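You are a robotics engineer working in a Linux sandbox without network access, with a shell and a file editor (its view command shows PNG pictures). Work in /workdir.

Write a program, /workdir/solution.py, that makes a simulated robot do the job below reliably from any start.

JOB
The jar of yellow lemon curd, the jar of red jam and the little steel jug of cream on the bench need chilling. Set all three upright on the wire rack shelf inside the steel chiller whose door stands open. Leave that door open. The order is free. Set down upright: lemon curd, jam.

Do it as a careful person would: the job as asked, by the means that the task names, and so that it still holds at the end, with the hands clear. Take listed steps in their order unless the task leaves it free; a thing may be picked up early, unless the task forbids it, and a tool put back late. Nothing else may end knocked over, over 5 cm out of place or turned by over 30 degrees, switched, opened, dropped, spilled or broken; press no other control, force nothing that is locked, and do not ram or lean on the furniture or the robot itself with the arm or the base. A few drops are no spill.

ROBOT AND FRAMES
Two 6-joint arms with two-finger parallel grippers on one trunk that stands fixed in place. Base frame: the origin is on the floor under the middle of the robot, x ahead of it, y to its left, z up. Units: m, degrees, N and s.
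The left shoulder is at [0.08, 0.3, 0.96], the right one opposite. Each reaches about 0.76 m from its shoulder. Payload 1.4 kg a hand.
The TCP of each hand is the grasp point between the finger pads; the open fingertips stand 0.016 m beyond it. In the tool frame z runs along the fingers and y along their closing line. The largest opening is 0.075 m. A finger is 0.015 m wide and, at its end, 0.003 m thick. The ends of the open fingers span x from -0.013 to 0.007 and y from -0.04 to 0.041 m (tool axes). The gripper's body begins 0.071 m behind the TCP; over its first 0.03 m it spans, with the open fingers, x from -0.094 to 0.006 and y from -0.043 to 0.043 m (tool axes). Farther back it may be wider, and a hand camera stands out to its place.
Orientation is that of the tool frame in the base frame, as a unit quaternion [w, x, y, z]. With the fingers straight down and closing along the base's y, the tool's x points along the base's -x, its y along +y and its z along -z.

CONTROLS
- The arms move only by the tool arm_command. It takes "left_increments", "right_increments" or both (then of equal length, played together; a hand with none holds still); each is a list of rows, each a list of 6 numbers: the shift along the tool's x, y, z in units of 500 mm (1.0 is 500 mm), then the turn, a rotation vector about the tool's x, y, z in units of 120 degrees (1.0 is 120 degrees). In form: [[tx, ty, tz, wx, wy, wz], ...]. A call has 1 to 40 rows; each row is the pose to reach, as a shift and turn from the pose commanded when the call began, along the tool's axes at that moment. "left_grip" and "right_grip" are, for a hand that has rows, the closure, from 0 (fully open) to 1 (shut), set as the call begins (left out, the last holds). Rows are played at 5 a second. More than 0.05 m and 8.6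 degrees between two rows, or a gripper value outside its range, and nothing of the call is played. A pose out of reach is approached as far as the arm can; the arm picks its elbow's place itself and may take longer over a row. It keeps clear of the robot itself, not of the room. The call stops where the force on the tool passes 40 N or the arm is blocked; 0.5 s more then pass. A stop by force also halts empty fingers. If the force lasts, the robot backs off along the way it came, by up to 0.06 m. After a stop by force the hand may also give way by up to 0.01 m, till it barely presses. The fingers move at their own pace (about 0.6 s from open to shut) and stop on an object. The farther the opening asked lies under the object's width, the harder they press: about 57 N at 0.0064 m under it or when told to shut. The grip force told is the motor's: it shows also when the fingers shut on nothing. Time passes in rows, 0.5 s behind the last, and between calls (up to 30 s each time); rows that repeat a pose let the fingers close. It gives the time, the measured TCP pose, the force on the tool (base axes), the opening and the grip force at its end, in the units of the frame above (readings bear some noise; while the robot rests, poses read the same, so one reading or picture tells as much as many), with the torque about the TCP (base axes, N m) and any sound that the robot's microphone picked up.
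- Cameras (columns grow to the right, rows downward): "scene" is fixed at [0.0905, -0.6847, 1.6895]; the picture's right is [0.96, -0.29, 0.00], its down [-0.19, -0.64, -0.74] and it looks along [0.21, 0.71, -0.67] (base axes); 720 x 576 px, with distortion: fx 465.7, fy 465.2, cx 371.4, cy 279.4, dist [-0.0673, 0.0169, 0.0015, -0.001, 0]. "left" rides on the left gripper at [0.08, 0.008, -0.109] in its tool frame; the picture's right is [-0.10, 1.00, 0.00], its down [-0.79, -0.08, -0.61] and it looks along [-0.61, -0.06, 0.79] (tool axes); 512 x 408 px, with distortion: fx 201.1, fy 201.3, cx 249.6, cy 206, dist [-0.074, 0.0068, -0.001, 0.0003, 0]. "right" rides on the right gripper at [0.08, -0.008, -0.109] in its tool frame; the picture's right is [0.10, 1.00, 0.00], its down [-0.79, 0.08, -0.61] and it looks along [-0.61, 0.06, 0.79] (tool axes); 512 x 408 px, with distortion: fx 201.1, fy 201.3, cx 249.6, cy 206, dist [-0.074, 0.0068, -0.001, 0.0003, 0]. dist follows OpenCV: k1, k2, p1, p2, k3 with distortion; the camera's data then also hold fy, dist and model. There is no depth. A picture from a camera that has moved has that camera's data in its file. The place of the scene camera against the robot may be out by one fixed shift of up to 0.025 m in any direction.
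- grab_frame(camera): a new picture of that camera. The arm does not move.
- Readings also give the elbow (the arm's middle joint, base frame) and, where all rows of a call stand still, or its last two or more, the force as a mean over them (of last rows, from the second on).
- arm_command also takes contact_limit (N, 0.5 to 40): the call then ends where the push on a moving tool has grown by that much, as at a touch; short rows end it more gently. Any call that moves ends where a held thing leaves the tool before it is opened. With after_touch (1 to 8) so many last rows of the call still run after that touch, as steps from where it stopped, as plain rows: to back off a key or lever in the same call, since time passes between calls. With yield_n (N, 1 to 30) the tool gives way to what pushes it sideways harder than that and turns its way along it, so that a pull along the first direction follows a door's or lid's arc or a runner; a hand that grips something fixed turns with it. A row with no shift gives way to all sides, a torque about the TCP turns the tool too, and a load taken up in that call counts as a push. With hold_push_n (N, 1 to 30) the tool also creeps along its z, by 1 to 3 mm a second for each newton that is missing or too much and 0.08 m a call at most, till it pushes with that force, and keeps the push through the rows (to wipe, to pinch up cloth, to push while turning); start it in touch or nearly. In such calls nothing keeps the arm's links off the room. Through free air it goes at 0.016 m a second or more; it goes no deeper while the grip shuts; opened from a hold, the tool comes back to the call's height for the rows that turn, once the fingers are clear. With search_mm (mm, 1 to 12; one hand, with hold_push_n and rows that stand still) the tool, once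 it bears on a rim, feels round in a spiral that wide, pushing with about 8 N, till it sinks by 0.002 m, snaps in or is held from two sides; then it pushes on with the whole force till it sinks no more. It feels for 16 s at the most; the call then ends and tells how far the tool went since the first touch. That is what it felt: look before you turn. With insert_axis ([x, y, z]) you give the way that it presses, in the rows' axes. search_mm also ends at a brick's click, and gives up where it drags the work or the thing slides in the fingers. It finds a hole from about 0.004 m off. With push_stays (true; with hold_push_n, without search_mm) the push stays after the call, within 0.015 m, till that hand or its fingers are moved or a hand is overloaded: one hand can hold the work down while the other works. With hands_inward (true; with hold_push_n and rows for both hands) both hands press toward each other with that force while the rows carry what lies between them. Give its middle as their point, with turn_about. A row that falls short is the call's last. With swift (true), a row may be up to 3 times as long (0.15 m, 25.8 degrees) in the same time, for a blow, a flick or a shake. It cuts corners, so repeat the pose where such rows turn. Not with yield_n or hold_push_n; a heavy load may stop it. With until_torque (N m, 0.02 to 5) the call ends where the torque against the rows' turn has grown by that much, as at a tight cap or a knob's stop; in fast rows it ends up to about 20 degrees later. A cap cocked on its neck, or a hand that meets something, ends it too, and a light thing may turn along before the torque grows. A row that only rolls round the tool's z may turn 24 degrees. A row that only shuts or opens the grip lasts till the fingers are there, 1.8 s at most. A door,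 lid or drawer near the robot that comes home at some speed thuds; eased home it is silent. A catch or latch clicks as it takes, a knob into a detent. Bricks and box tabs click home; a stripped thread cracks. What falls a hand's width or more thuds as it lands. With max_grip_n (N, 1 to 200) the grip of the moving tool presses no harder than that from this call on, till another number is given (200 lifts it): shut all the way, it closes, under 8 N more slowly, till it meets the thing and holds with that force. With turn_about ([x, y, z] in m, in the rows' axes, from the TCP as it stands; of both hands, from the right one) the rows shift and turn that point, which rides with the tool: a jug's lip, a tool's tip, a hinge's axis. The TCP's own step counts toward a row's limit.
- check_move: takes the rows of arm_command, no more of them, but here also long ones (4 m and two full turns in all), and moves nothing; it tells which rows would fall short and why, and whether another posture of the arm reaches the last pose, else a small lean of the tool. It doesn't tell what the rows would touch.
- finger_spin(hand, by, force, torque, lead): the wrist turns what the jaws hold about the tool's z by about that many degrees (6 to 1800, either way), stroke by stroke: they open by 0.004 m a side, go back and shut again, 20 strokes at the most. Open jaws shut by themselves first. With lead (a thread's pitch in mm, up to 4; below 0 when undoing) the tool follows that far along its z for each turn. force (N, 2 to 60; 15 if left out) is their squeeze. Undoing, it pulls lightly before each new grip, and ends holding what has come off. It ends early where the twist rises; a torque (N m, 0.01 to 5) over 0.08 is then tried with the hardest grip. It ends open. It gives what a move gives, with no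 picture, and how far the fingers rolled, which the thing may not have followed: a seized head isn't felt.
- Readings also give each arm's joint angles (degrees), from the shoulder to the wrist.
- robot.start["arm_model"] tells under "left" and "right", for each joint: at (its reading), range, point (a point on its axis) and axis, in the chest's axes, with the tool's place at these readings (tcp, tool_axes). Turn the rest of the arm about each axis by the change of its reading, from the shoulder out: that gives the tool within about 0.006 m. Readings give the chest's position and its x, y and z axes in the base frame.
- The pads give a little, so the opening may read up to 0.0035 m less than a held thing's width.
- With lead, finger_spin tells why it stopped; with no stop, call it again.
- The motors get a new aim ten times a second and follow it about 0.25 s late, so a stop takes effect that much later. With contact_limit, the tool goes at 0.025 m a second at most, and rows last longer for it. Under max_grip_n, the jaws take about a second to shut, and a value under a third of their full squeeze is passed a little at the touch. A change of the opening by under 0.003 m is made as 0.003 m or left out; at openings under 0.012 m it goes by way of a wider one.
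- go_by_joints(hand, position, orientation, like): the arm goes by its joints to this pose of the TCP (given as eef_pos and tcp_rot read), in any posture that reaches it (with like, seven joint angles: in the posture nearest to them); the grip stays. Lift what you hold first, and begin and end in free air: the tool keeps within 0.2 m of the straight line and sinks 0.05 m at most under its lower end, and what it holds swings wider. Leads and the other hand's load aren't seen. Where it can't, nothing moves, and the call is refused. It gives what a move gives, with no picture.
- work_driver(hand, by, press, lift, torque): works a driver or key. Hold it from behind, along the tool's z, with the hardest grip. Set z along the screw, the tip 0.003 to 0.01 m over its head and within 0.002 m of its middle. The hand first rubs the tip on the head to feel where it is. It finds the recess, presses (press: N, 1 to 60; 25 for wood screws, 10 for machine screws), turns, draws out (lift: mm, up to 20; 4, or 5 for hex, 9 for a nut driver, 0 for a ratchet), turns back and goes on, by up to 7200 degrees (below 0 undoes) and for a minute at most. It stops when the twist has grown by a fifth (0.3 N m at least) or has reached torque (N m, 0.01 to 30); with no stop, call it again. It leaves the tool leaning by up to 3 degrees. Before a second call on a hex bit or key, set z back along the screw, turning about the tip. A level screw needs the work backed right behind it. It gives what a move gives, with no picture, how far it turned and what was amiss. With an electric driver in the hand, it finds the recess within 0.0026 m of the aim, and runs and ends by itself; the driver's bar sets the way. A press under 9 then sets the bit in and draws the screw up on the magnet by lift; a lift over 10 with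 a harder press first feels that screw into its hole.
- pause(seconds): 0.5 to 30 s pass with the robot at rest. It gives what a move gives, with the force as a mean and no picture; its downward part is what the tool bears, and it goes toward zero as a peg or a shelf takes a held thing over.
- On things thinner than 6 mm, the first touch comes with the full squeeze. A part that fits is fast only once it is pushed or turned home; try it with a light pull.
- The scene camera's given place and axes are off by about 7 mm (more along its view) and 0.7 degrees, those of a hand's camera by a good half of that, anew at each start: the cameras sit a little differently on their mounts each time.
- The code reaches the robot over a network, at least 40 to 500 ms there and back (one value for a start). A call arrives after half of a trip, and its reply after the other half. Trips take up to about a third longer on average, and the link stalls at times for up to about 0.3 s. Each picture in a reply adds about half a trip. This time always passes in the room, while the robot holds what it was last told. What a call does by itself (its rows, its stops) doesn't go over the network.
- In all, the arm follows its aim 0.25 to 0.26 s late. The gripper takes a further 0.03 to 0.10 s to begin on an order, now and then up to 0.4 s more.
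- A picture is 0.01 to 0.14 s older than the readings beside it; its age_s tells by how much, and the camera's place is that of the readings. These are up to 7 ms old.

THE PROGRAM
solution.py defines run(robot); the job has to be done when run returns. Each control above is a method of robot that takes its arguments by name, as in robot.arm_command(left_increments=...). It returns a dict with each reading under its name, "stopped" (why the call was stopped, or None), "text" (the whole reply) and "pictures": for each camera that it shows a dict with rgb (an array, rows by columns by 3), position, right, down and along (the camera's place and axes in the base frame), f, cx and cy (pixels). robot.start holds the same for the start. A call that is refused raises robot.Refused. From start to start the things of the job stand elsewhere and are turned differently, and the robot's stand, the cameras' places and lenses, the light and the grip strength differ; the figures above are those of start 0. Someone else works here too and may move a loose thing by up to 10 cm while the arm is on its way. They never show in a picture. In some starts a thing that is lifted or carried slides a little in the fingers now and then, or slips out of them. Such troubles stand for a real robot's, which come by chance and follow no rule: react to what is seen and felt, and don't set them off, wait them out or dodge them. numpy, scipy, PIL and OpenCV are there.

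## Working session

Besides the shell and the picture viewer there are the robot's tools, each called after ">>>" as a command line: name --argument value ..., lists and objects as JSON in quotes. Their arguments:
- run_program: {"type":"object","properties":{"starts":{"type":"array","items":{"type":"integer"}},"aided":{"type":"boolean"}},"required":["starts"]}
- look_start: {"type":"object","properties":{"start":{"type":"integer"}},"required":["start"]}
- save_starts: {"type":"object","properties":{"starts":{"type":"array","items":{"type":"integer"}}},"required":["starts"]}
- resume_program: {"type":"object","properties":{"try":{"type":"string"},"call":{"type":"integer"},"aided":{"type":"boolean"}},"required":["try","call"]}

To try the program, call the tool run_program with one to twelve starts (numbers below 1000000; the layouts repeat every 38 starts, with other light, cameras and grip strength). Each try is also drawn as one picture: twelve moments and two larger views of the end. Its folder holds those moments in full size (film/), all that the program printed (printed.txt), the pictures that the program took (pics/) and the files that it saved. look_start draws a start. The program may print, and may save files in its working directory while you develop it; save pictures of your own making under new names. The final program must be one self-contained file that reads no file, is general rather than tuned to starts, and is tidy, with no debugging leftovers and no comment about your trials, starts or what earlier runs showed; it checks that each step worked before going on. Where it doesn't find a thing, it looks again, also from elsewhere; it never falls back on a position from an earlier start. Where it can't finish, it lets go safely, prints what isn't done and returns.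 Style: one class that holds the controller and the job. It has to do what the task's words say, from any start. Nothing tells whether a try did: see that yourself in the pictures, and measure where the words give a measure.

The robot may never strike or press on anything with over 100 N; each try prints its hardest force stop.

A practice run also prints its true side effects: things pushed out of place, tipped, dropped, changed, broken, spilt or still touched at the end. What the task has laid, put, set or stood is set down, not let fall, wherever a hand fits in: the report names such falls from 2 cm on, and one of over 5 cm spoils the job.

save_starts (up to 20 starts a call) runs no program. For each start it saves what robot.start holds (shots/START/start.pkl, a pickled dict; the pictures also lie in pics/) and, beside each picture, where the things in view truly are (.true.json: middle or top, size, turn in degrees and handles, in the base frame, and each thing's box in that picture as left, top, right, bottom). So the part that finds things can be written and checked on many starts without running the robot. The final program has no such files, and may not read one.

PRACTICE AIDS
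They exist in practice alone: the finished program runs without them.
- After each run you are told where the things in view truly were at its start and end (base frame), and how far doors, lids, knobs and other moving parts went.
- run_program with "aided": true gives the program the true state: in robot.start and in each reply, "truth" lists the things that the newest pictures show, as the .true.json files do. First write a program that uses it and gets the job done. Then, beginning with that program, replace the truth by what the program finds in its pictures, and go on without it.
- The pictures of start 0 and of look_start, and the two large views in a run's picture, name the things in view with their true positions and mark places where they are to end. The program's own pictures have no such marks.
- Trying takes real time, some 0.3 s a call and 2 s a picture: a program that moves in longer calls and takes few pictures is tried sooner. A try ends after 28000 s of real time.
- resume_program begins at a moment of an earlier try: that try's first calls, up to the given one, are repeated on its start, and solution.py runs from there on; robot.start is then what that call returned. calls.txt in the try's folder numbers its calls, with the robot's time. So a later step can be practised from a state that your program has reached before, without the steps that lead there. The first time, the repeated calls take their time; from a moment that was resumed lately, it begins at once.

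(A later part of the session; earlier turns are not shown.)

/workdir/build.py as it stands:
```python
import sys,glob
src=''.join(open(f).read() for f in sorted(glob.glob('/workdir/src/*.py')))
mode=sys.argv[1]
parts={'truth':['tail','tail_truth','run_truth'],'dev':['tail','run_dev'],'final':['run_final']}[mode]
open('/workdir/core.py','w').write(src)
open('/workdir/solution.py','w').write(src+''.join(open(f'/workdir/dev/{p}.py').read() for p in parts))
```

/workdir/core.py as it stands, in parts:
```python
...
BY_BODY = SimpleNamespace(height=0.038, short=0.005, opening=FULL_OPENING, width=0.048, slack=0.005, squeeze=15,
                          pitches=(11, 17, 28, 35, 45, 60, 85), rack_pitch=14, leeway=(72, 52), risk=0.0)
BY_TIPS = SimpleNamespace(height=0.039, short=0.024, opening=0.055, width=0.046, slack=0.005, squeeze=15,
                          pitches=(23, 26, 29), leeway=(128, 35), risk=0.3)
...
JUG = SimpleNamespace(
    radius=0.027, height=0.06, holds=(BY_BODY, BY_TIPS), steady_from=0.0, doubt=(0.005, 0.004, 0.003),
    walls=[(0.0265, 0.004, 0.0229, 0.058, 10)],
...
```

```bash
cd /workdir && cat src/b_vision.py; cat src/c_things.py
```

```text
# Fitting a camera to the known edges of the furniture.

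STEP, BRIGHT, DARK = 0, 1, 2
SOLIDS = np.array([
    [[0.002, -0.248, 0.922], [0.44, -0.222, 1.398]], [[0.002, 0.222, 0.922], [0.44, 0.248, 1.398]],
    [[0.002, -0.248, 1.292], [0.44, 0.248, 1.398]], [[0.002, -0.248, 0.922], [0.44, 0.248, 0.948]],
    [[0.012, -0.826, 0.922], [0.5, -0.337, 1.29]], [[0.033, -0.827, 0.922], [0.5, -0.333, 1.397]],
    [[-0.53, 0.217, 0.923], [-0.038, 0.244, 1.286]], [[-0.128, -2.0, 0.0], [0.6, 0.3, 0.897]]])
SWITCHES = {"green": np.array([-0.005, -0.17, 1.346]), "red": np.array([0.025, -0.75, 1.346])}


def line_points(start, end, count, kind=STEP):
    """Rows [point, direction, kind] along a straight edge."""
    start, way = np.array(start, float), np.subtract(end, start)
    return [(*(start + (i + 0.5) / count * way), *(way / np.linalg.norm(way)), kind) for i in range(count)]


def furniture_edges():
    rows = []

    def line(start, end, weight, kind=STEP):
        count = max(2, round(np.linalg.norm(np.subtract(end, start)) * weight / 0.016))
        rows.extend(line_points(start, end, count, kind))

    fronts = [(0.0, -0.25, 0.25, 0.921, 1.40, 1), (0.0, -0.22, 0.22, 0.95, 1.291, 1),  # chiller and its opening
              (-0.002, -0.034, 0.034, 1.3325, 1.3575, 3), (0.028, -0.614, -0.546, 1.3325, 1.3575, 3),  # displays
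              (0.03, -0.83, -0.33, 1.293, 1.40, 1),  # prover: panel, door and window
              (0.01, -0.828, -0.332, 0.922, 1.288, 1), (0.01, -0.78, -0.38, 0.96, 1.25, 1)]
    for x, right, left, low, high, weight in fronts:
        corners = [(x, right, low), (x, left, low), (x, left, high), (x, right, high)]
        for start, end in zip(corners, corners[1:] + corners[:1]):
            line(start, end, weight)
    for x, y in ((0.0, -0.25), (0.0, 0.25), (0.03, -0.33)):  # tops of the cabinets
        line((x, y, 1.40), (x + 0.44, y, 1.40), 0.5)
    for z in (0.922, 1.288):  # open door
        line((-0.035, 0.212, z), (-0.533, 0.212, z), 0.3)
    line((BENCH_EDGE, 0.25, BENCH), (BENCH_EDGE, -1.0, BENCH), 0.7)
    line((0.014, -0.215, 1.0565), (0.014, 0.215, 1.0565), 1, BRIGHT)  # front wire of the rack
    for radius, count in ((0.0745, 24), (0.0495, 16), (0.0245, 8)):  # fan guard
        for angle in np.arange(count) * 2 * np.pi / count:
            cos, sin = np.cos(angle), np.sin(angle)
            rows.append((0.398, radius * cos, 1.18 + radius * sin, 0, -sin, cos, DARK))
    return np.array(rows)


def finger_edges():
    """Edges of the open fingers in the tool frame."""
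    lines = [((0.006, 0.0396, 0.015), (0.006, 0.0439, -0.008), 8), ((0.006, 0.0445, -0.012), (0.006, 0.0569, -0.042), 10),
             ((-0.0128, 0.0375, 0.008), (-0.041, 0.0375, -0.035), 12)]
    return np.array([row for mirror in ([1, 1, 1], [1, -1, 1]) for start, end, count in lines
                     for row in line_points(np.multiply(start, mirror), np.multiply(end, mirror), count)])


EDGES, FINGER_EDGES = furniture_edges(), finger_edges()


def camera_pose(picture):
    left, _, right = np.linalg.svd(np.array([picture["right"], picture["down"], picture["along"]]).T)
    return np.array(picture["position"], float), left @ right


def make_view(picture, position, axes):
    shade = np.log(cv2.GaussianBlur(picture["rgb"].astype(np.float32), (0, 0), 0.7) + 14)
    return SimpleNamespace(
        shade=shade, grey=shade.mean(2), free=np.ones(shade.shape[:2], np.uint8), position=position, axes=axes,
        focal=np.array([picture["f"], picture["fy"]]), centre=np.array([picture["cx"], picture["cy"]]),
        dist=np.array(picture["dist"], float))


def placed_at(view, position, axes):
    return SimpleNamespace(**{**vars(view), "position": position, "axes": axes})


def moved(view, change, pivot):
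    """The view shifted by change[:3] and turned about the pivot by change[3:]."""
    spin = Rotation.from_rotvec(change[3:]).as_matrix()
    return placed_at(view, pivot + change[:3] + spin @ (view.position - pivot), spin @ view.axes)


def project(view, points):
    local = (points - view.position) @ view.axes
    depth = np.maximum(local[..., 2], 1e-3)
    x, y = local[..., 0] / depth, local[..., 1] / depth
    k1, k2, p1, p2, k3 = view.dist
    r2 = np.minimum(x * x + y * y, 5.0)
    gain = 1 + r2 * (k1 + r2 * (k2 + r2 * k3))
    bent = [x * gain + 2 * p1 * x * y + p2 * (r2 + 2 * x * x), y * gain + 2 * p2 * x * y + p1 * (r2 + 2 * y * y)]
    return np.stack(bent, -1) * view.focal + view.centre


def ray(view, pixel):
    matrix = np.array([[view.focal[0], 0, view.centre[0]], [0, view.focal[1], view.centre[1]], [0, 0, 1]])
    flat = cv2.undistortPoints(np.reshape(pixel, (1, 1, 2)).astype(float), matrix, view.dist)
    return view.axes @ np.r_[flat.ravel(), 1]


def lookup(image, pixels, order=0):
    return map_coordinates(image, [pixels[..., 1], pixels[..., 0]], order=order)


def in_sight(view, points):
    """Which points lie in the picture, hidden neither by furniture nor by what is masked."""
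    pixels = project(view, points)
    height, width = view.grey.shape
    seen = ((points - view.position) @ view.axes[:, 2] > 0.02) & (pixels.min(-1) > 3)
    seen &= (pixels[..., 0] < width - 4) & (pixels[..., 1] < height - 4) & (lookup(view.free, pixels) > 0)
    way = (view.position - points)[..., None, :] + 1e-9
    near, far = (SOLIDS[:, 0] - points[..., None, :]) / way, (SOLIDS[:, 1] - points[..., None, :]) / way
    enter, leave = np.minimum(near, far).max(-1), np.maximum(near, far).min(-1)
    return seen & ~((enter < leave) & (leave > 0) & (enter < 1)).any(-1)


def mask(view, corners, border=0):
    """Hides the hull of these points from all that reads the view."""
    corners = corners[(corners - view.position) @ view.axes[:, 2] > 0.02]
    if len(corners) > 2:
        hull = cv2.convexHull(np.clip(project(view, corners), -3000, 3000).round().astype(np.int32))
        view.free = cv2.fillConvexPoly(view.free.copy(), hull, 0)
        if border:
            cv2.polylines(view.free, [hull], True, 0, 2 * border)


def mask_own_hand(view, tcp, axes, opening):
    half = opening / 2
    parts = [[(x, y, z) for x in (-0.094, 0.006) for y in (-0.045, 0.045) for z in (-0.063, -0.09)],
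             [(x, y, z) for x in (-0.075, -0.012) for y in (-0.032, 0.032) for z in (-0.09, -0.15)]]
    for sign in (-1, 1):
        parts.append([(x, sign * y, z) for x in (-0.094, 0.006) for y in (half, half + 0.027) for z in (-0.046, -0.07)]
                     + [(x, sign * y, 0.016) for x in (-0.008, 0.006) for y in (half, half + 0.003)])
    for corners in parts:
        mask(view, tcp + np.array(corners) @ axes.T, 4)


def mask_balls(view, centres, radii):
    depths = (centres - view.position) @ view.axes[:, 2]
    for pixel, radius, depth in zip(project(view, centres), radii, depths):
        if depth > radius and np.abs(pixel).max() < 2000:
            cv2.circle(view.free, pixel.round().astype(int).tolist(), int(view.focal[0] * radius / depth) + 2, 0, -1)


def edge_profiles(view, edges, reach):
    """For each edge point: its pixel, its normal, and the picture's edges along that normal by half pixels."""
    pixels = project(view, edges[:, :3])
    tangent = project(view, edges[:, :3] + 1e-3 * edges[:, 3:6]) - pixels
    tangent /= np.linalg.norm(tangent, axis=1, keepdims=True) + 1e-9
    normal = tangent[:, ::-1] * [-1, 1]
    spots = pixels[:, None] + np.arange(-reach - 3, reach + 3.1, 0.5)[:, None] * normal[:, None]
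    spots = np.clip(spots, 3, np.array(view.grey.shape[::-1]) - 4)
    strip = np.mean([lookup(view.grey, spots + slide * tangent[:, None], 1) for slide in (-2.4, -0.8, 0.8, 2.4)], 0)
    middle, before, after = strip[:, 6:-6], strip[:, 1:-11], strip[:, 11:-1]
    kind = edges[:, 6:7]
    answer = np.select([kind == BRIGHT, kind == DARK],
                       [middle - np.maximum(before, after), np.minimum(before, after) - middle],
                       np.abs(strip[:, 8:-4] - strip[:, 4:-8]))
    answer = np.maximum(answer - 0.02, 0) * lookup(view.free, spots[:, 6:-6])
    return pixels, normal, (answer >= maximum_filter1d(answer, 5, axis=1)) * answer / (answer + 0.06)


def widen(peaks, sigma):
    reach = int(5 * sigma) + 1
    padded = np.pad(peaks, ((0, 0), (reach, reach)))
    wide = np.zeros_like(peaks)
    for shift in range(2 * reach + 1):
        weight = np.exp(-0.5 * ((shift - reach) * 0.5 / sigma) ** 2)
        np.maximum(wide, padded[:, shift:shift + peaks.shape[1]] * weight, out=wide)
    return wide


def register(view, pivot, spread, rng, edges=None):
    """The change of the view that lays the edges best on the picture, how well they match, and their number.

    The spread tells how far the view may be off. Without edges, those of the furniture in sight are used.
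    """
    change = np.zeros(6)
    for reach, blurs, scale in ((40, (6, 4, 3, 2, 1.5), 1.0), (14, (2, 1.5, 1.2), 0.25), (6, (1.0, 0.8, 0.8), 0.08)):
        now, coarse = moved(view, change, pivot), scale == 1
        seen = EDGES[in_sight(now, EDGES[:, :3])] if edges is None else edges
        if len(seen) < 30:
            return np.zeros(6), 0.0, 0
        pixels, normal, peaks = edge_profiles(now, seen, reach)
        nudged = [project(moved(view, change + 1e-4 * unit, pivot), seen[:, :3]) for unit in np.eye(6)]
        slope = ((np.array(nudged) - pixels) * normal).sum(-1) / 1e-4
        tries = rng.normal(size=(4000 if coarse else 1000, 6)) * spread * scale
        tries[0] = 0
        for blur in blurs:
            wide = widen(peaks, blur)
            wide -= wide.mean(1, keepdims=True) * coarse
            index = np.clip(np.rint(2 * (tries @ slope + reach)).astype(int), 0, wide.shape[1] - 1)
            score = wide[np.arange(len(seen)), index].sum(1) - (((change + tries) / spread) ** 2).sum(1)
            best = tries[np.argsort(-score)[:40 if coarse else 10]]
            firmness = np.diag((0.4 * spread) ** -2) + slope @ slope.T / len(seen) / (0.35 * blur) ** 2
            scatter = rng.normal(size=(len(best) * 50, 6)) @ np.linalg.cholesky(np.linalg.inv(firmness)).T
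            tries = np.concatenate([best, np.repeat(best, 50, 0) + scatter])
        change = change + best[0]
    return change, score.max() / len(seen), len(seen)


# Finding the chiller and the things.

BINS = 12
SURE = 0.15
HANDLE_TURNS = np.arange(0.0, 360.0, 6.0)


def ramp(value, low, high):
    return np.clip((value - low) / (high - low), 0, 1)


def add_features(view):
    """Adds to the view its edges by direction, sharp and widened, and its maps of colours."""
    y, x = np.mgrid[-5:6, -5:6]
    answers = []
    for angle in np.arange(BINS) * np.pi / BINS:
        along, across = x * np.cos(angle) + y * np.sin(angle), y * np.cos(angle) - x * np.sin(angle)
        kernel = across * np.exp(-0.5 * (across / 0.8) ** 2 - 0.5 * (along / 1.8) ** 2)
        slopes = cv2.filter2D(view.shade, -1, 2 * kernel / np.abs(kernel).sum())
        answers.append(np.sqrt((slopes ** 2).mean(2)))
    answers = np.array(answers)
    answers = np.maximum(answers - 1.3 * np.roll(answers, BINS // 2, 0) - 0.012, 0)
    view.sharp = np.sqrt(answers / (answers + 0.25))
    wide = [cv2.GaussianBlur(cv2.dilate(layer, np.ones((3, 3))), (0, 0), 0.8) for layer in answers / (answers + 0.05)]
    view.wide = np.array([layer - cv2.blur(layer, (21, 21)) for layer in wide])
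    red, green, blue = view.shade.transpose(2, 0, 1)
    ruddy, warm = red - green, green - blue
    ruddy, warm = ruddy - np.median(ruddy), warm - np.median(warm)
    view.gold = ramp(warm, 0.15, 0.4) * ramp(ruddy, 0.0, 0.08) * ramp(ruddy, 0.55, 0.4)
    view.red = ramp(ruddy, 0.25, 0.5) * ramp(warm, 0.3, 0.1)
    view.green = ramp(ruddy, -0.25, -0.5)
    view.yellow = ramp(warm, 0.3, 0.6) * ramp(ruddy, 0.2, 0.1)
    return view


def edge_answer(view, layers, points, tangents, order=0):
    """How strongly the picture shows edges of these directions at these points."""
    pixels = project(view, points)
    heading = project(view, points + 1e-3 * tangents) - pixels
    bins = np.rint(np.arctan2(heading[..., 1], heading[..., 0]) / np.pi * BINS) % BINS
    return map_coordinates(layers, [bins, pixels[..., 1], pixels[..., 0]], order=order) * lookup(view.free, pixels)


def find_chiller(picture, rng):
    """The axes and origin of the room in the base frame and the picture's view in the room, or None."""
    position, axes = camera_pose(picture)
    view = add_features(make_view(picture, position, axes))
    edges = EDGES[EDGES[:, 6] == STEP]
    guesses = []
    for colour, switch in SWITCHES.items():
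        _, _, stats, centres = cv2.connectedComponentsWithStats((getattr(view, colour) > 0.9).astype(np.uint8))
        for area, pixel in zip(stats[1:, 4], centres[1:]):
            way = ray(view, pixel)
            for drop in np.arange(-0.03, 0.031, 0.01):
                distance = (switch[2] + drop - position[2]) / way[2]
                if not (distance > 0.1 and 1e-4 < area * (distance / view.focal[0]) ** 2 < 1.2e-3):
                    continue
                for spin in turn("z", np.arange(-90, 90, 2.0)[:, None]):
                    guess = placed_at(view, switch - spin @ (distance * way), spin @ axes)
                    if guess.position[0] < 0.15:
                        guesses.append((edge_answer(guess, view.wide, edges[:, :3], edges[:, 3:6]).sum(), guess))
    fits = []
    for _, guess in sorted(guesses, key=lambda pair: -pair[0])[:4]:
        change, match, count = register(guess, SWITCHES["green"], np.array([0.015] * 3 + [0.012, 0.012, 0.025]), rng)
        if match > 0.25:
            fits.append((match * count, moved(guess, change, SWITCHES["green"])))
    if not fits:
        return None
    view = max(fits, key=lambda pair: pair[0])[1]
    spin = axes @ view.axes.T
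    room = turn("z", np.degrees(np.arctan2(spin[1, 0] - spin[0, 1], spin[0, 0] + spin[1, 1])))
    return room, (position - room @ view.position) * [1, 1, 0], view


def around(view, feet, radius, height, angle):
    """Points on upright circles about the feet, at angles from the side that faces the camera."""
    to_camera = view.position - feet
    angle = np.arctan2(to_camera[:, 1], to_camera[:, 0])[:, None] + angle
    outward = np.stack([np.cos(angle), np.sin(angle), 0 * angle], -1)
    return feet[:, None] + np.reshape(radius, (-1, 1)) * outward + np.reshape(height, (-1, 1)) * UP, outward


def outline(view, shape, feet):
    """Points and directions of the edges that an upright thing shows if it stands at these feet."""
    distance = np.linalg.norm((view.position - feet)[:, :2], axis=1, keepdims=True)
    points, tangents = [], []
    for r0, z0, r1, z1, count in shape.walls:
        radius = np.linspace(r0, r1, count)
        for side in (-1, 1):
            grazing = side * np.arccos(np.minimum(radius / distance, 1))
            wall, outward = around(view, feet, radius, np.linspace(z0, z1, count), grazing)
            points.append(wall)
            tangents.append(UP + outward * (r1 - r0) / (z1 - z0))
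    for radius, height, is_top, count in shape.rims:
        angle = np.linspace(-1.25, 1.25, count)
        if is_top and view.position[2] > feet[:, 2].mean() + height + 0.01:
            angle = np.r_[angle, angle + np.pi]
        rim, outward = around(view, feet, radius, height, angle)
        points.append(rim)
        tangents.append(np.cross(UP, outward))
    return np.concatenate(points, 1), np.concatenate(tangents, 1)


def likeness(view, name, feet):
    """For each foot, how much the view speaks for the named thing standing there (or, below 0, against it)."""
    shape = SHAPES[name]
    points, tangents = outline(view, shape, feet)
    seen = np.repeat(in_sight(view, points[:, ::2]), 2, 1)
    score = (edge_answer(view, view.wide, points, tangents) * seen).mean(1)
    height, angle = lattice(np.linspace(0.01, 0.055, 5), np.linspace(-0.9, 0.9, 5)).reshape(-1, 2).T
    body, outward = around(view, feet, shape.radius - 0.003, height, angle)
    if shape is JUG:  # bright steel shows upright streaks, and nothing across them
        upright = edge_answer(view, view.sharp, body, UP).mean(1)
        across = edge_answer(view, view.sharp, body, np.cross(UP, outward)).mean(1)
        return score + (0.45 * upright - 0.3 * across - 0.22) * seen.mean(1)
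    lid = around(view, feet, 0.0325, 0.103 + height / 6, angle)[0]
    filling = view.red if name == "jam" else np.maximum(view.yellow, view.green)
    colour = np.sqrt(lookup(view.gold, project(view, lid)).mean(1) * lookup(filling, project(view, body)).mean(1))
    return score + (0.6 * colour - 0.36) * seen.mean(1)


def search(views, name, level, low, high):
    """The feet on this level, between two values of y, where the thing has room, and what the views say of each."""
    depths = np.arange(-0.12, 0.1, 0.003) if level == BENCH else np.arange(0.025, 0.2, 0.003)
    feet = lattice(depths, np.arange(low, high, 0.003), [level])[:, :, 0]
    roomy = box_distance(feet + 0.045 * UP, FURNITURE) > SHAPES[name].radius - 0.01
    total = 0
    for view in views:
        score = np.full(roomy.shape, -1.0)
        score[roomy] = likeness(view, name, feet[roomy])
        total = total + 0.4 * score + 0.6 * maximum_filter(score, 5)
    return feet[roomy], total[roomy]


def sharpen(view, shape, foot, reach, lowest=0.0):
    """The foot near this one whose outline, from the lowest height on, lies best on the view's edges."""
    toward = (foot - view.position) * [1, 1, 0] / np.linalg.norm((foot - view.position)[:2])
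    axes = np.array([toward, np.cross(UP, toward), UP]) * np.reshape(reach, (3, 1))
    best = np.zeros(3)
    for layers, size in ((view.wide, 1.0), (view.sharp, 0.35), (view.sharp, 0.1)):
        steps = best + lattice(*[np.linspace(-size, size, 11)] * 3).reshape(-1, 3)
        points, tangents = outline(view, shape, foot + steps @ axes)
        middle = points[len(points) // 2]
        used = in_sight(view, middle) & (middle[:, 2] > foot[2] + best @ axes[:, 2] + lowest - 1e-3)
        score = edge_answer(view, layers, points[:, used], tangents[:, used], 1).sum(1) / max(used.sum(), 25)
        best = steps[np.argmax(score - 0.03 * (steps ** 2).sum(1))]
    return foot + best @ axes


def handle_votes(view, foot):
    """For each of HANDLE_TURNS, how much the view speaks for the jug's handle pointing that way."""
    outward = turn("z", HANDLE_TURNS[:, None])[:, None, :, 0]
    bends = foot + HANDLE[:, :1] * outward + HANDLE[:, 1:] * UP
    tangents = np.repeat(np.diff(bends, axis=1), 2, 1)
    points = np.repeat(bends[:, :-1], 2, 1) + np.tile([[0.25], [0.75]], (len(HANDLE) - 1, 1)) * tangents
    to_camera = (view.position - points) / np.linalg.norm(view.position - points, axis=-1, keepdims=True)
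    sight = points + np.arange(0, 0.08, 0.008)[:, None, None, None] * to_camera
    behind = post_distance(sight, [(*foot[:2], 0.025, foot[2] + JUG.height)]).min(0) < 0
    answer = edge_answer(view, view.wide, points, tangents * 100) - 0.1
    return (answer * (in_sight(view, points) & ~behind)).mean(1)


def hide(view, shape, foot):
    """Masks a thing in the view."""
    ring = around(view, foot[None], 1.0, 0.0, np.arange(12) * np.pi / 6)[1][0]
    levels = [(radius, z) for r0, z0, r1, z1, _ in shape.walls for radius, z in ((r0, z0), (r1, z1))]
    mask(view, np.concatenate([foot + radius * ring + z * UP for radius, z in levels + [(shape.radius, 0)]]), 1)
```

```bash
cd /workdir && grep -n -E "PLAN|grip|MOVED|Trouble|close" runs/042_start82/log.txt | sed -n 1,200p | grep -A200 -m1 "TIPS" | tail -n +1 | head -90
```

```text
112:293 PLAN jug l 1.76 TIPS(-8 -300) h-6 p29 -> RELAY (-245) h12
119:310 PLAN jug l 1.71 TIPS(-8 -301) h-6 p29 -> RELAY (-282) h6
121:326 grip 0.055 0.0568 [-0.092 -0.29   0.971 -6.059 28.542  0.428]
123:326 close jug (-3 1 -0) handle 3 
125:331 close jug (-4 1 -0) handle 3 
127:334 close jug (-3 1 0) handle 3 
128:341 grip 0.0 0.0 [-0.009 -0.301  0.946 -6.081 28.526 -0.117]
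129:343 grip 0.055 0.0548 [-0.009 -0.301  0.946 -6.081 28.526 -0.117]
130:354 grip 0.075 0.0747 [-0.091 -0.291  0.971 -5.907 29.053  0.149]
131:358 MOVED little milk jug (20 -1 0) tilt 0 survey
137:358 PLAN jug r 13.06 TIPS(4 -304) h-6 p29 -> RELAY (-327) h18
145:383 PLAN jug r 12.85 TIPS(10 -302) h-6 p29 -> RELAY (-330) h24
146:395 grip 0.055 0.054 [-0.11  -0.296  1.078 -6.057 45.969 -0.376]
147:398 grip 0.075 0.075 [-0.109 -0.297  1.079 -6.061 45.82  -0.368]
153:400 PLAN jug r 12.92 TIPS(10 -303) h-6 p29 -> RELAY (-330) h24
160:412 PLAN jug r 13.09 TIPS(10 -304) h-6 p29 -> RELAY (-330) h24
161:424 grip 0.055 0.054 [-0.107 -0.285  1.072 -6.328 44.756 -0.4  ]
162:427 grip 0.075 0.075 [-0.108 -0.286  1.071 -6.262 44.898 -0.558]
168:428 PLAN jug r 13.26 TIPS(10 -302) h-12 p29 -> RELAY (-327) h18
175:440 PLAN jug r 13.20 TIPS(10 -303) h-12 p29 -> RELAY (-327) h18
176:454 grip 0.055 0.054 [ -0.101  -0.281   1.077 -12.422  44.773   0.449]
177:457 grip 0.075 0.075 [ -0.101  -0.282   1.077 -12.583  44.723   0.395]
```

```bash
cd /workdir && cat dev/t2.py; cat dev/t1.py; cat /tmp/exp_t.py | tail -60; cat dev/run_dev.py; cat dev/planall.py
```

```text
from planall import *
import core
for s in map(int,sys.argv[1:]):
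    j=setup(s); j.get_ready_survey=j.survey; j.survey=lambda *a:None; j.real=False; j.get_ready(); del j.survey
    jug=j.things[2]; jug.foot,jug.handle=j.truth['jug']; j.clear_to=min(v[0][1] for v in j.truth.values())-.05
    print(s,jug.foot,round(jug.handle))
    for short,opening in ((.016,.056),(.021,.056),(.021,.053),(.024,.052)):
      core.FULL_OPENING=opening
      for height in (.036,.046):
        out=f'  short {short} open {opening} tip z {height}:'
        for hand in SIDE:
            H,P=lattice(np.arange(-30,31,3.),np.arange(11,40,3.)).reshape(-1,2).T
            poses=make_poses(jug.foot+height*UP,H,P); way=np.stack([np.cos(np.radians(H)),np.sin(np.radians(H)),0*H],-1)
            poses[:,:3]-=(short-.016)*way+.016*tool_axes(poses)[:,:,2]
            g=j.gaps(hand,np.stack([backed_off(poses,b) for b in (0,.005,.01,.015,.02,.03,.06)]),j.obstacles(jug)).min(0)
            b=np.argmax(g.min(1)); out+=f' {hand[0]} h{H[b]:.0f} p{P[b]:.0f} {(g[b]*1e3).round()}'
        print(out)
from planall import *
for s in map(int,sys.argv[1:]):
    j=setup(s); print(s,'yaw',round(np.degrees(np.arctan2(j.axes[1,0],j.axes[0,0]))),{k:(v[0][:2].round(3).tolist(),round((v[1]+180)%360-180)) for k,v in j.truth.items()},[((np.array([.06,.3*SIDE[h],.96])-j.origin)@j.axes)[:2].round(2).tolist() for h in SIDE])
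import numpy as np
from scipy.spatial.transform import Rotation
CLOSURE, FORCE, WAIT, DEEPER = PARAMS
class X:
    def __init__(s,robot):
        s.robot=robot; s.r=robot.start; s.aim=s.read(); s.R=s.aim[1]
    def read(s): return np.array(s.r['left_eef_pos']),Rotation.from_quat(np.roll(s.r['left_tcp_rot'],-1)).as_matrix()
    def go(s,p,step=.01,**k):
        (q,Q),(a,A)=s.read(),s.aim; d=p-q; rv=Rotation.from_matrix(Q.T@s.R).as_rotvec(degrees=True)
        n=int(np.linalg.norm(d)/step)+1 if not k else 4
        s.r=s.robot.arm_command(left_increments=[list(np.r_[d@A/.5,rv/120]*(i+1)/n) for i in range(n)],**k)
        s.aim=s.read() if s.r['stopped'] else (a+d,A@Rotation.from_rotvec(rv,degrees=True).as_matrix())
        return s.r['stopped']
    def grip(s,c): s.r=s.robot.arm_command(left_increments=[[0]*6]*5,left_grip=c,**({'max_grip_n':FORCE} if FORCE else {}))
    def jug(s):
        t=[x for x in s.robot.grab_frame(camera='left')['truth'] if 'milk' in x['name']] or [x for x in s.robot.grab_frame(camera='scene')['truth'] if 'milk' in x['name']]
        t=t[0]; a=np.radians(t['yaw']); return np.array(t['centre'])-.0095*np.array([np.cos(a),np.sin(a),0]),t['tilt'],t['yaw']
def run(robot):
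    np.set_printoptions(precision=3,suppress=True)
    x=X(robot); robot.pause(seconds=WAIT); off=x.read()[0]-x.jug()[0]+[DEEPER,0,0]; home=x.read()[0]+[.04,0,0]; rng=np.random.default_rng(int(WAIT*10))
    for trial in range(36):
        c,tilt,yaw=x.jug(); p=c+off
        if trial:
            x.grip(0); x.go(np.r_[p[0]-.06,x.read()[0][1:]]); x.go(p-[.06,0,0]); x.go(p-[.05,0,0]); x.go(p-[.03,0,0])
        x.go(p); x.go(p)
        x.grip(CLOSURE); t0=x.r['time_s']; w,f=x.r['left_gripper_width'],x.r['left_grip_force']
        way=[p+[0,0,.03]]+[home+[0,0,z] for z in [.04,.055,.07,.085,.1,.06,.02,0,-.002]]
        for q in way:
            before=x.read()[0]
            if x.go(q) or x.r['left_gripper_width']<.035: break
        else: print(".",end=""); continue
        at=x.read()[0]; t=x.r['time_s']; robot.pause(seconds=.7); c,tilt,yaw2=x.jug()
        print(f'w {w} f {f} slip after {t-t0:.1f}s height {(before[2]-p[2])*1e3:.0f}-{(at[2]-p[2])*1e3:.0f} moved',((c+off-at)[:2]*1e3).round(),'tilt',tilt,'yaw',yaw,yaw2)
        if tilt>20: return


def run(robot):
    np.set_printoptions(suppress=True, linewidth=200)
    job = Dev(robot); job.setup()
    try:
        job.work()
    finally:
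        job.say('END', f'cpu {time.process_time():.0f}', loud=True)
        pickle.dump((job.log, job.calls), open('log.pkl', 'wb')); open('log.txt', 'w').write('\n'.join(job.lines) + '\n')
import sys,time,pickle,copy; sys.path.insert(0,'/workdir')
from core import *
import lib
from t2 import truefoot,NAMES
np.set_printoptions(suppress=True,linewidth=200,precision=3)
class Ideal(ChillerJob):
    def calibrate(self,h): return None
    def pose(self,h): return self.P[h].copy()
    def follow(self,h,n,*a): self.P[h]=np.array(n[-1]); self.low=min(self.low,0)
    def settle(self,h,g,*a): self.P[h]=np.array(g)
    def send(self,h,p,l): self.P[h]=np.array(p[-1])
    def set_fingers(self,h,c): pass
    def opening(self,h): return self.hold.width
    def find_room(self): pass
    def survey(self,*a):
        for t in self.things: t.seen=True
        self.clear_to=min([t.foot[1]-.05 for t in self.things if not t.on_rack]+[self.clear_to or 0])
    def look(self,*a): pass
    def locate(self,v,t): t.seen=True
    def look_closely(self,h,t): return True
    def measure_sag(self,h): return 0.002
    def route(self,h,goal,wary=False):
        if self.problems is not None: self.problems.append(copy.deepcopy((self.s,h,goal,wary,self.P,self.things,self.held and self.held.name,self.clear_to,self.axes,self.origin)))
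        r=super().route(h,goal,wary) if self.real else [goal]
        if self.real:
            g=self.gaps(h,subdivide([self.P[h],*r],.005),self.obstacles(self.held),self.held); self.worst.append((g.min(),g.min(0).argmin(),min(g[0].min(),g[-1].min())))
        return r
    def pick(self,h,t,grip):
        self.now=t; self.g=self.gaps(h,grip[None],self.obstacles(t),opening=self.hold.opening).min(); super().pick(h,t,grip)
    def put(self,h,target):
        t=self.held; m=self.move; g2=self.gaps(h,target[None],self.obstacles(t)).min()
        self.out+=f' | {t.name[:3]} {h[0]} {m.risk:.2f} {"TIPS" if m.hold is BY_TIPS else ""}h{m.grip[3]:.0f} p{m.grip[4]:.0f} g{self.g*1e3:.0f} {"" if target[2]>RACK else "RELAY"}y{target[1]:.2f} h{target[3]:.0f} g{g2*1e3:.0f}'
        super().put(h,target)
    def plan(self,first=None): self.move=super().plan(first); return self.move
def setup(s,real=True,problems=None):
    st=lib.start(s); j=Ideal(SimpleNamespace(start=st,Refused=KeyError)); yaw,o=lib.room(s); j.axes=turn('z',np.degrees(yaw)); j.origin=o
    j.P={h:ChillerJob.pose(j,h) for h in SIDE}; j.s=s; j.low=0; j.real=real; j.problems=problems; j.worst=[]; j.out=f'{s:2d}'
    T=lib.truth(s); j.truth={t.name:(truefoot(T,t.name,yaw,o),T[NAMES[t.name]]['yaw']-np.degrees(yaw)) for t in j.things}
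    return j
def play(j):
    j.get_ready_survey=j.survey; j.survey=lambda *a:None; j.get_ready(); del j.survey
    for t in j.things: t.foot,t.handle=j.truth[t.name]
    j.survey()
    for _ in range(7):
        if j.finished: break
        j.attempt(j.advance)
if __name__=='__main__':
  real=sys.argv[1]=='real'; problems=[]
  for s in [int(a) for a in sys.argv[2:]] or lib.STARTS:
    t0=time.time(); j=setup(s,real,problems); play(j)
    print(j.out,'' if j.finished else 'UNFINISHED',*([f'routes {min(j.worst)[0]*1e3:.0f}/{min(j.worst)[1]}/{min(j.worst)[2]*1e3:.0f}'] if real else []),f'{time.time()-t0:.0f}s',flush=True)
  if len(sys.argv)==2: pickle.dump(problems,open('/tmp/problems.pkl','wb'))
```

```bash
cd /workdir && cp -r src /tmp/src_v4 && python - <<'E'
from dev.sub import *
sub(A,"holds=(BY_BODY, BY_TIPS)","holds=(BY_BODY,)")
E
python build.py dev
```

```text
(no output)
```

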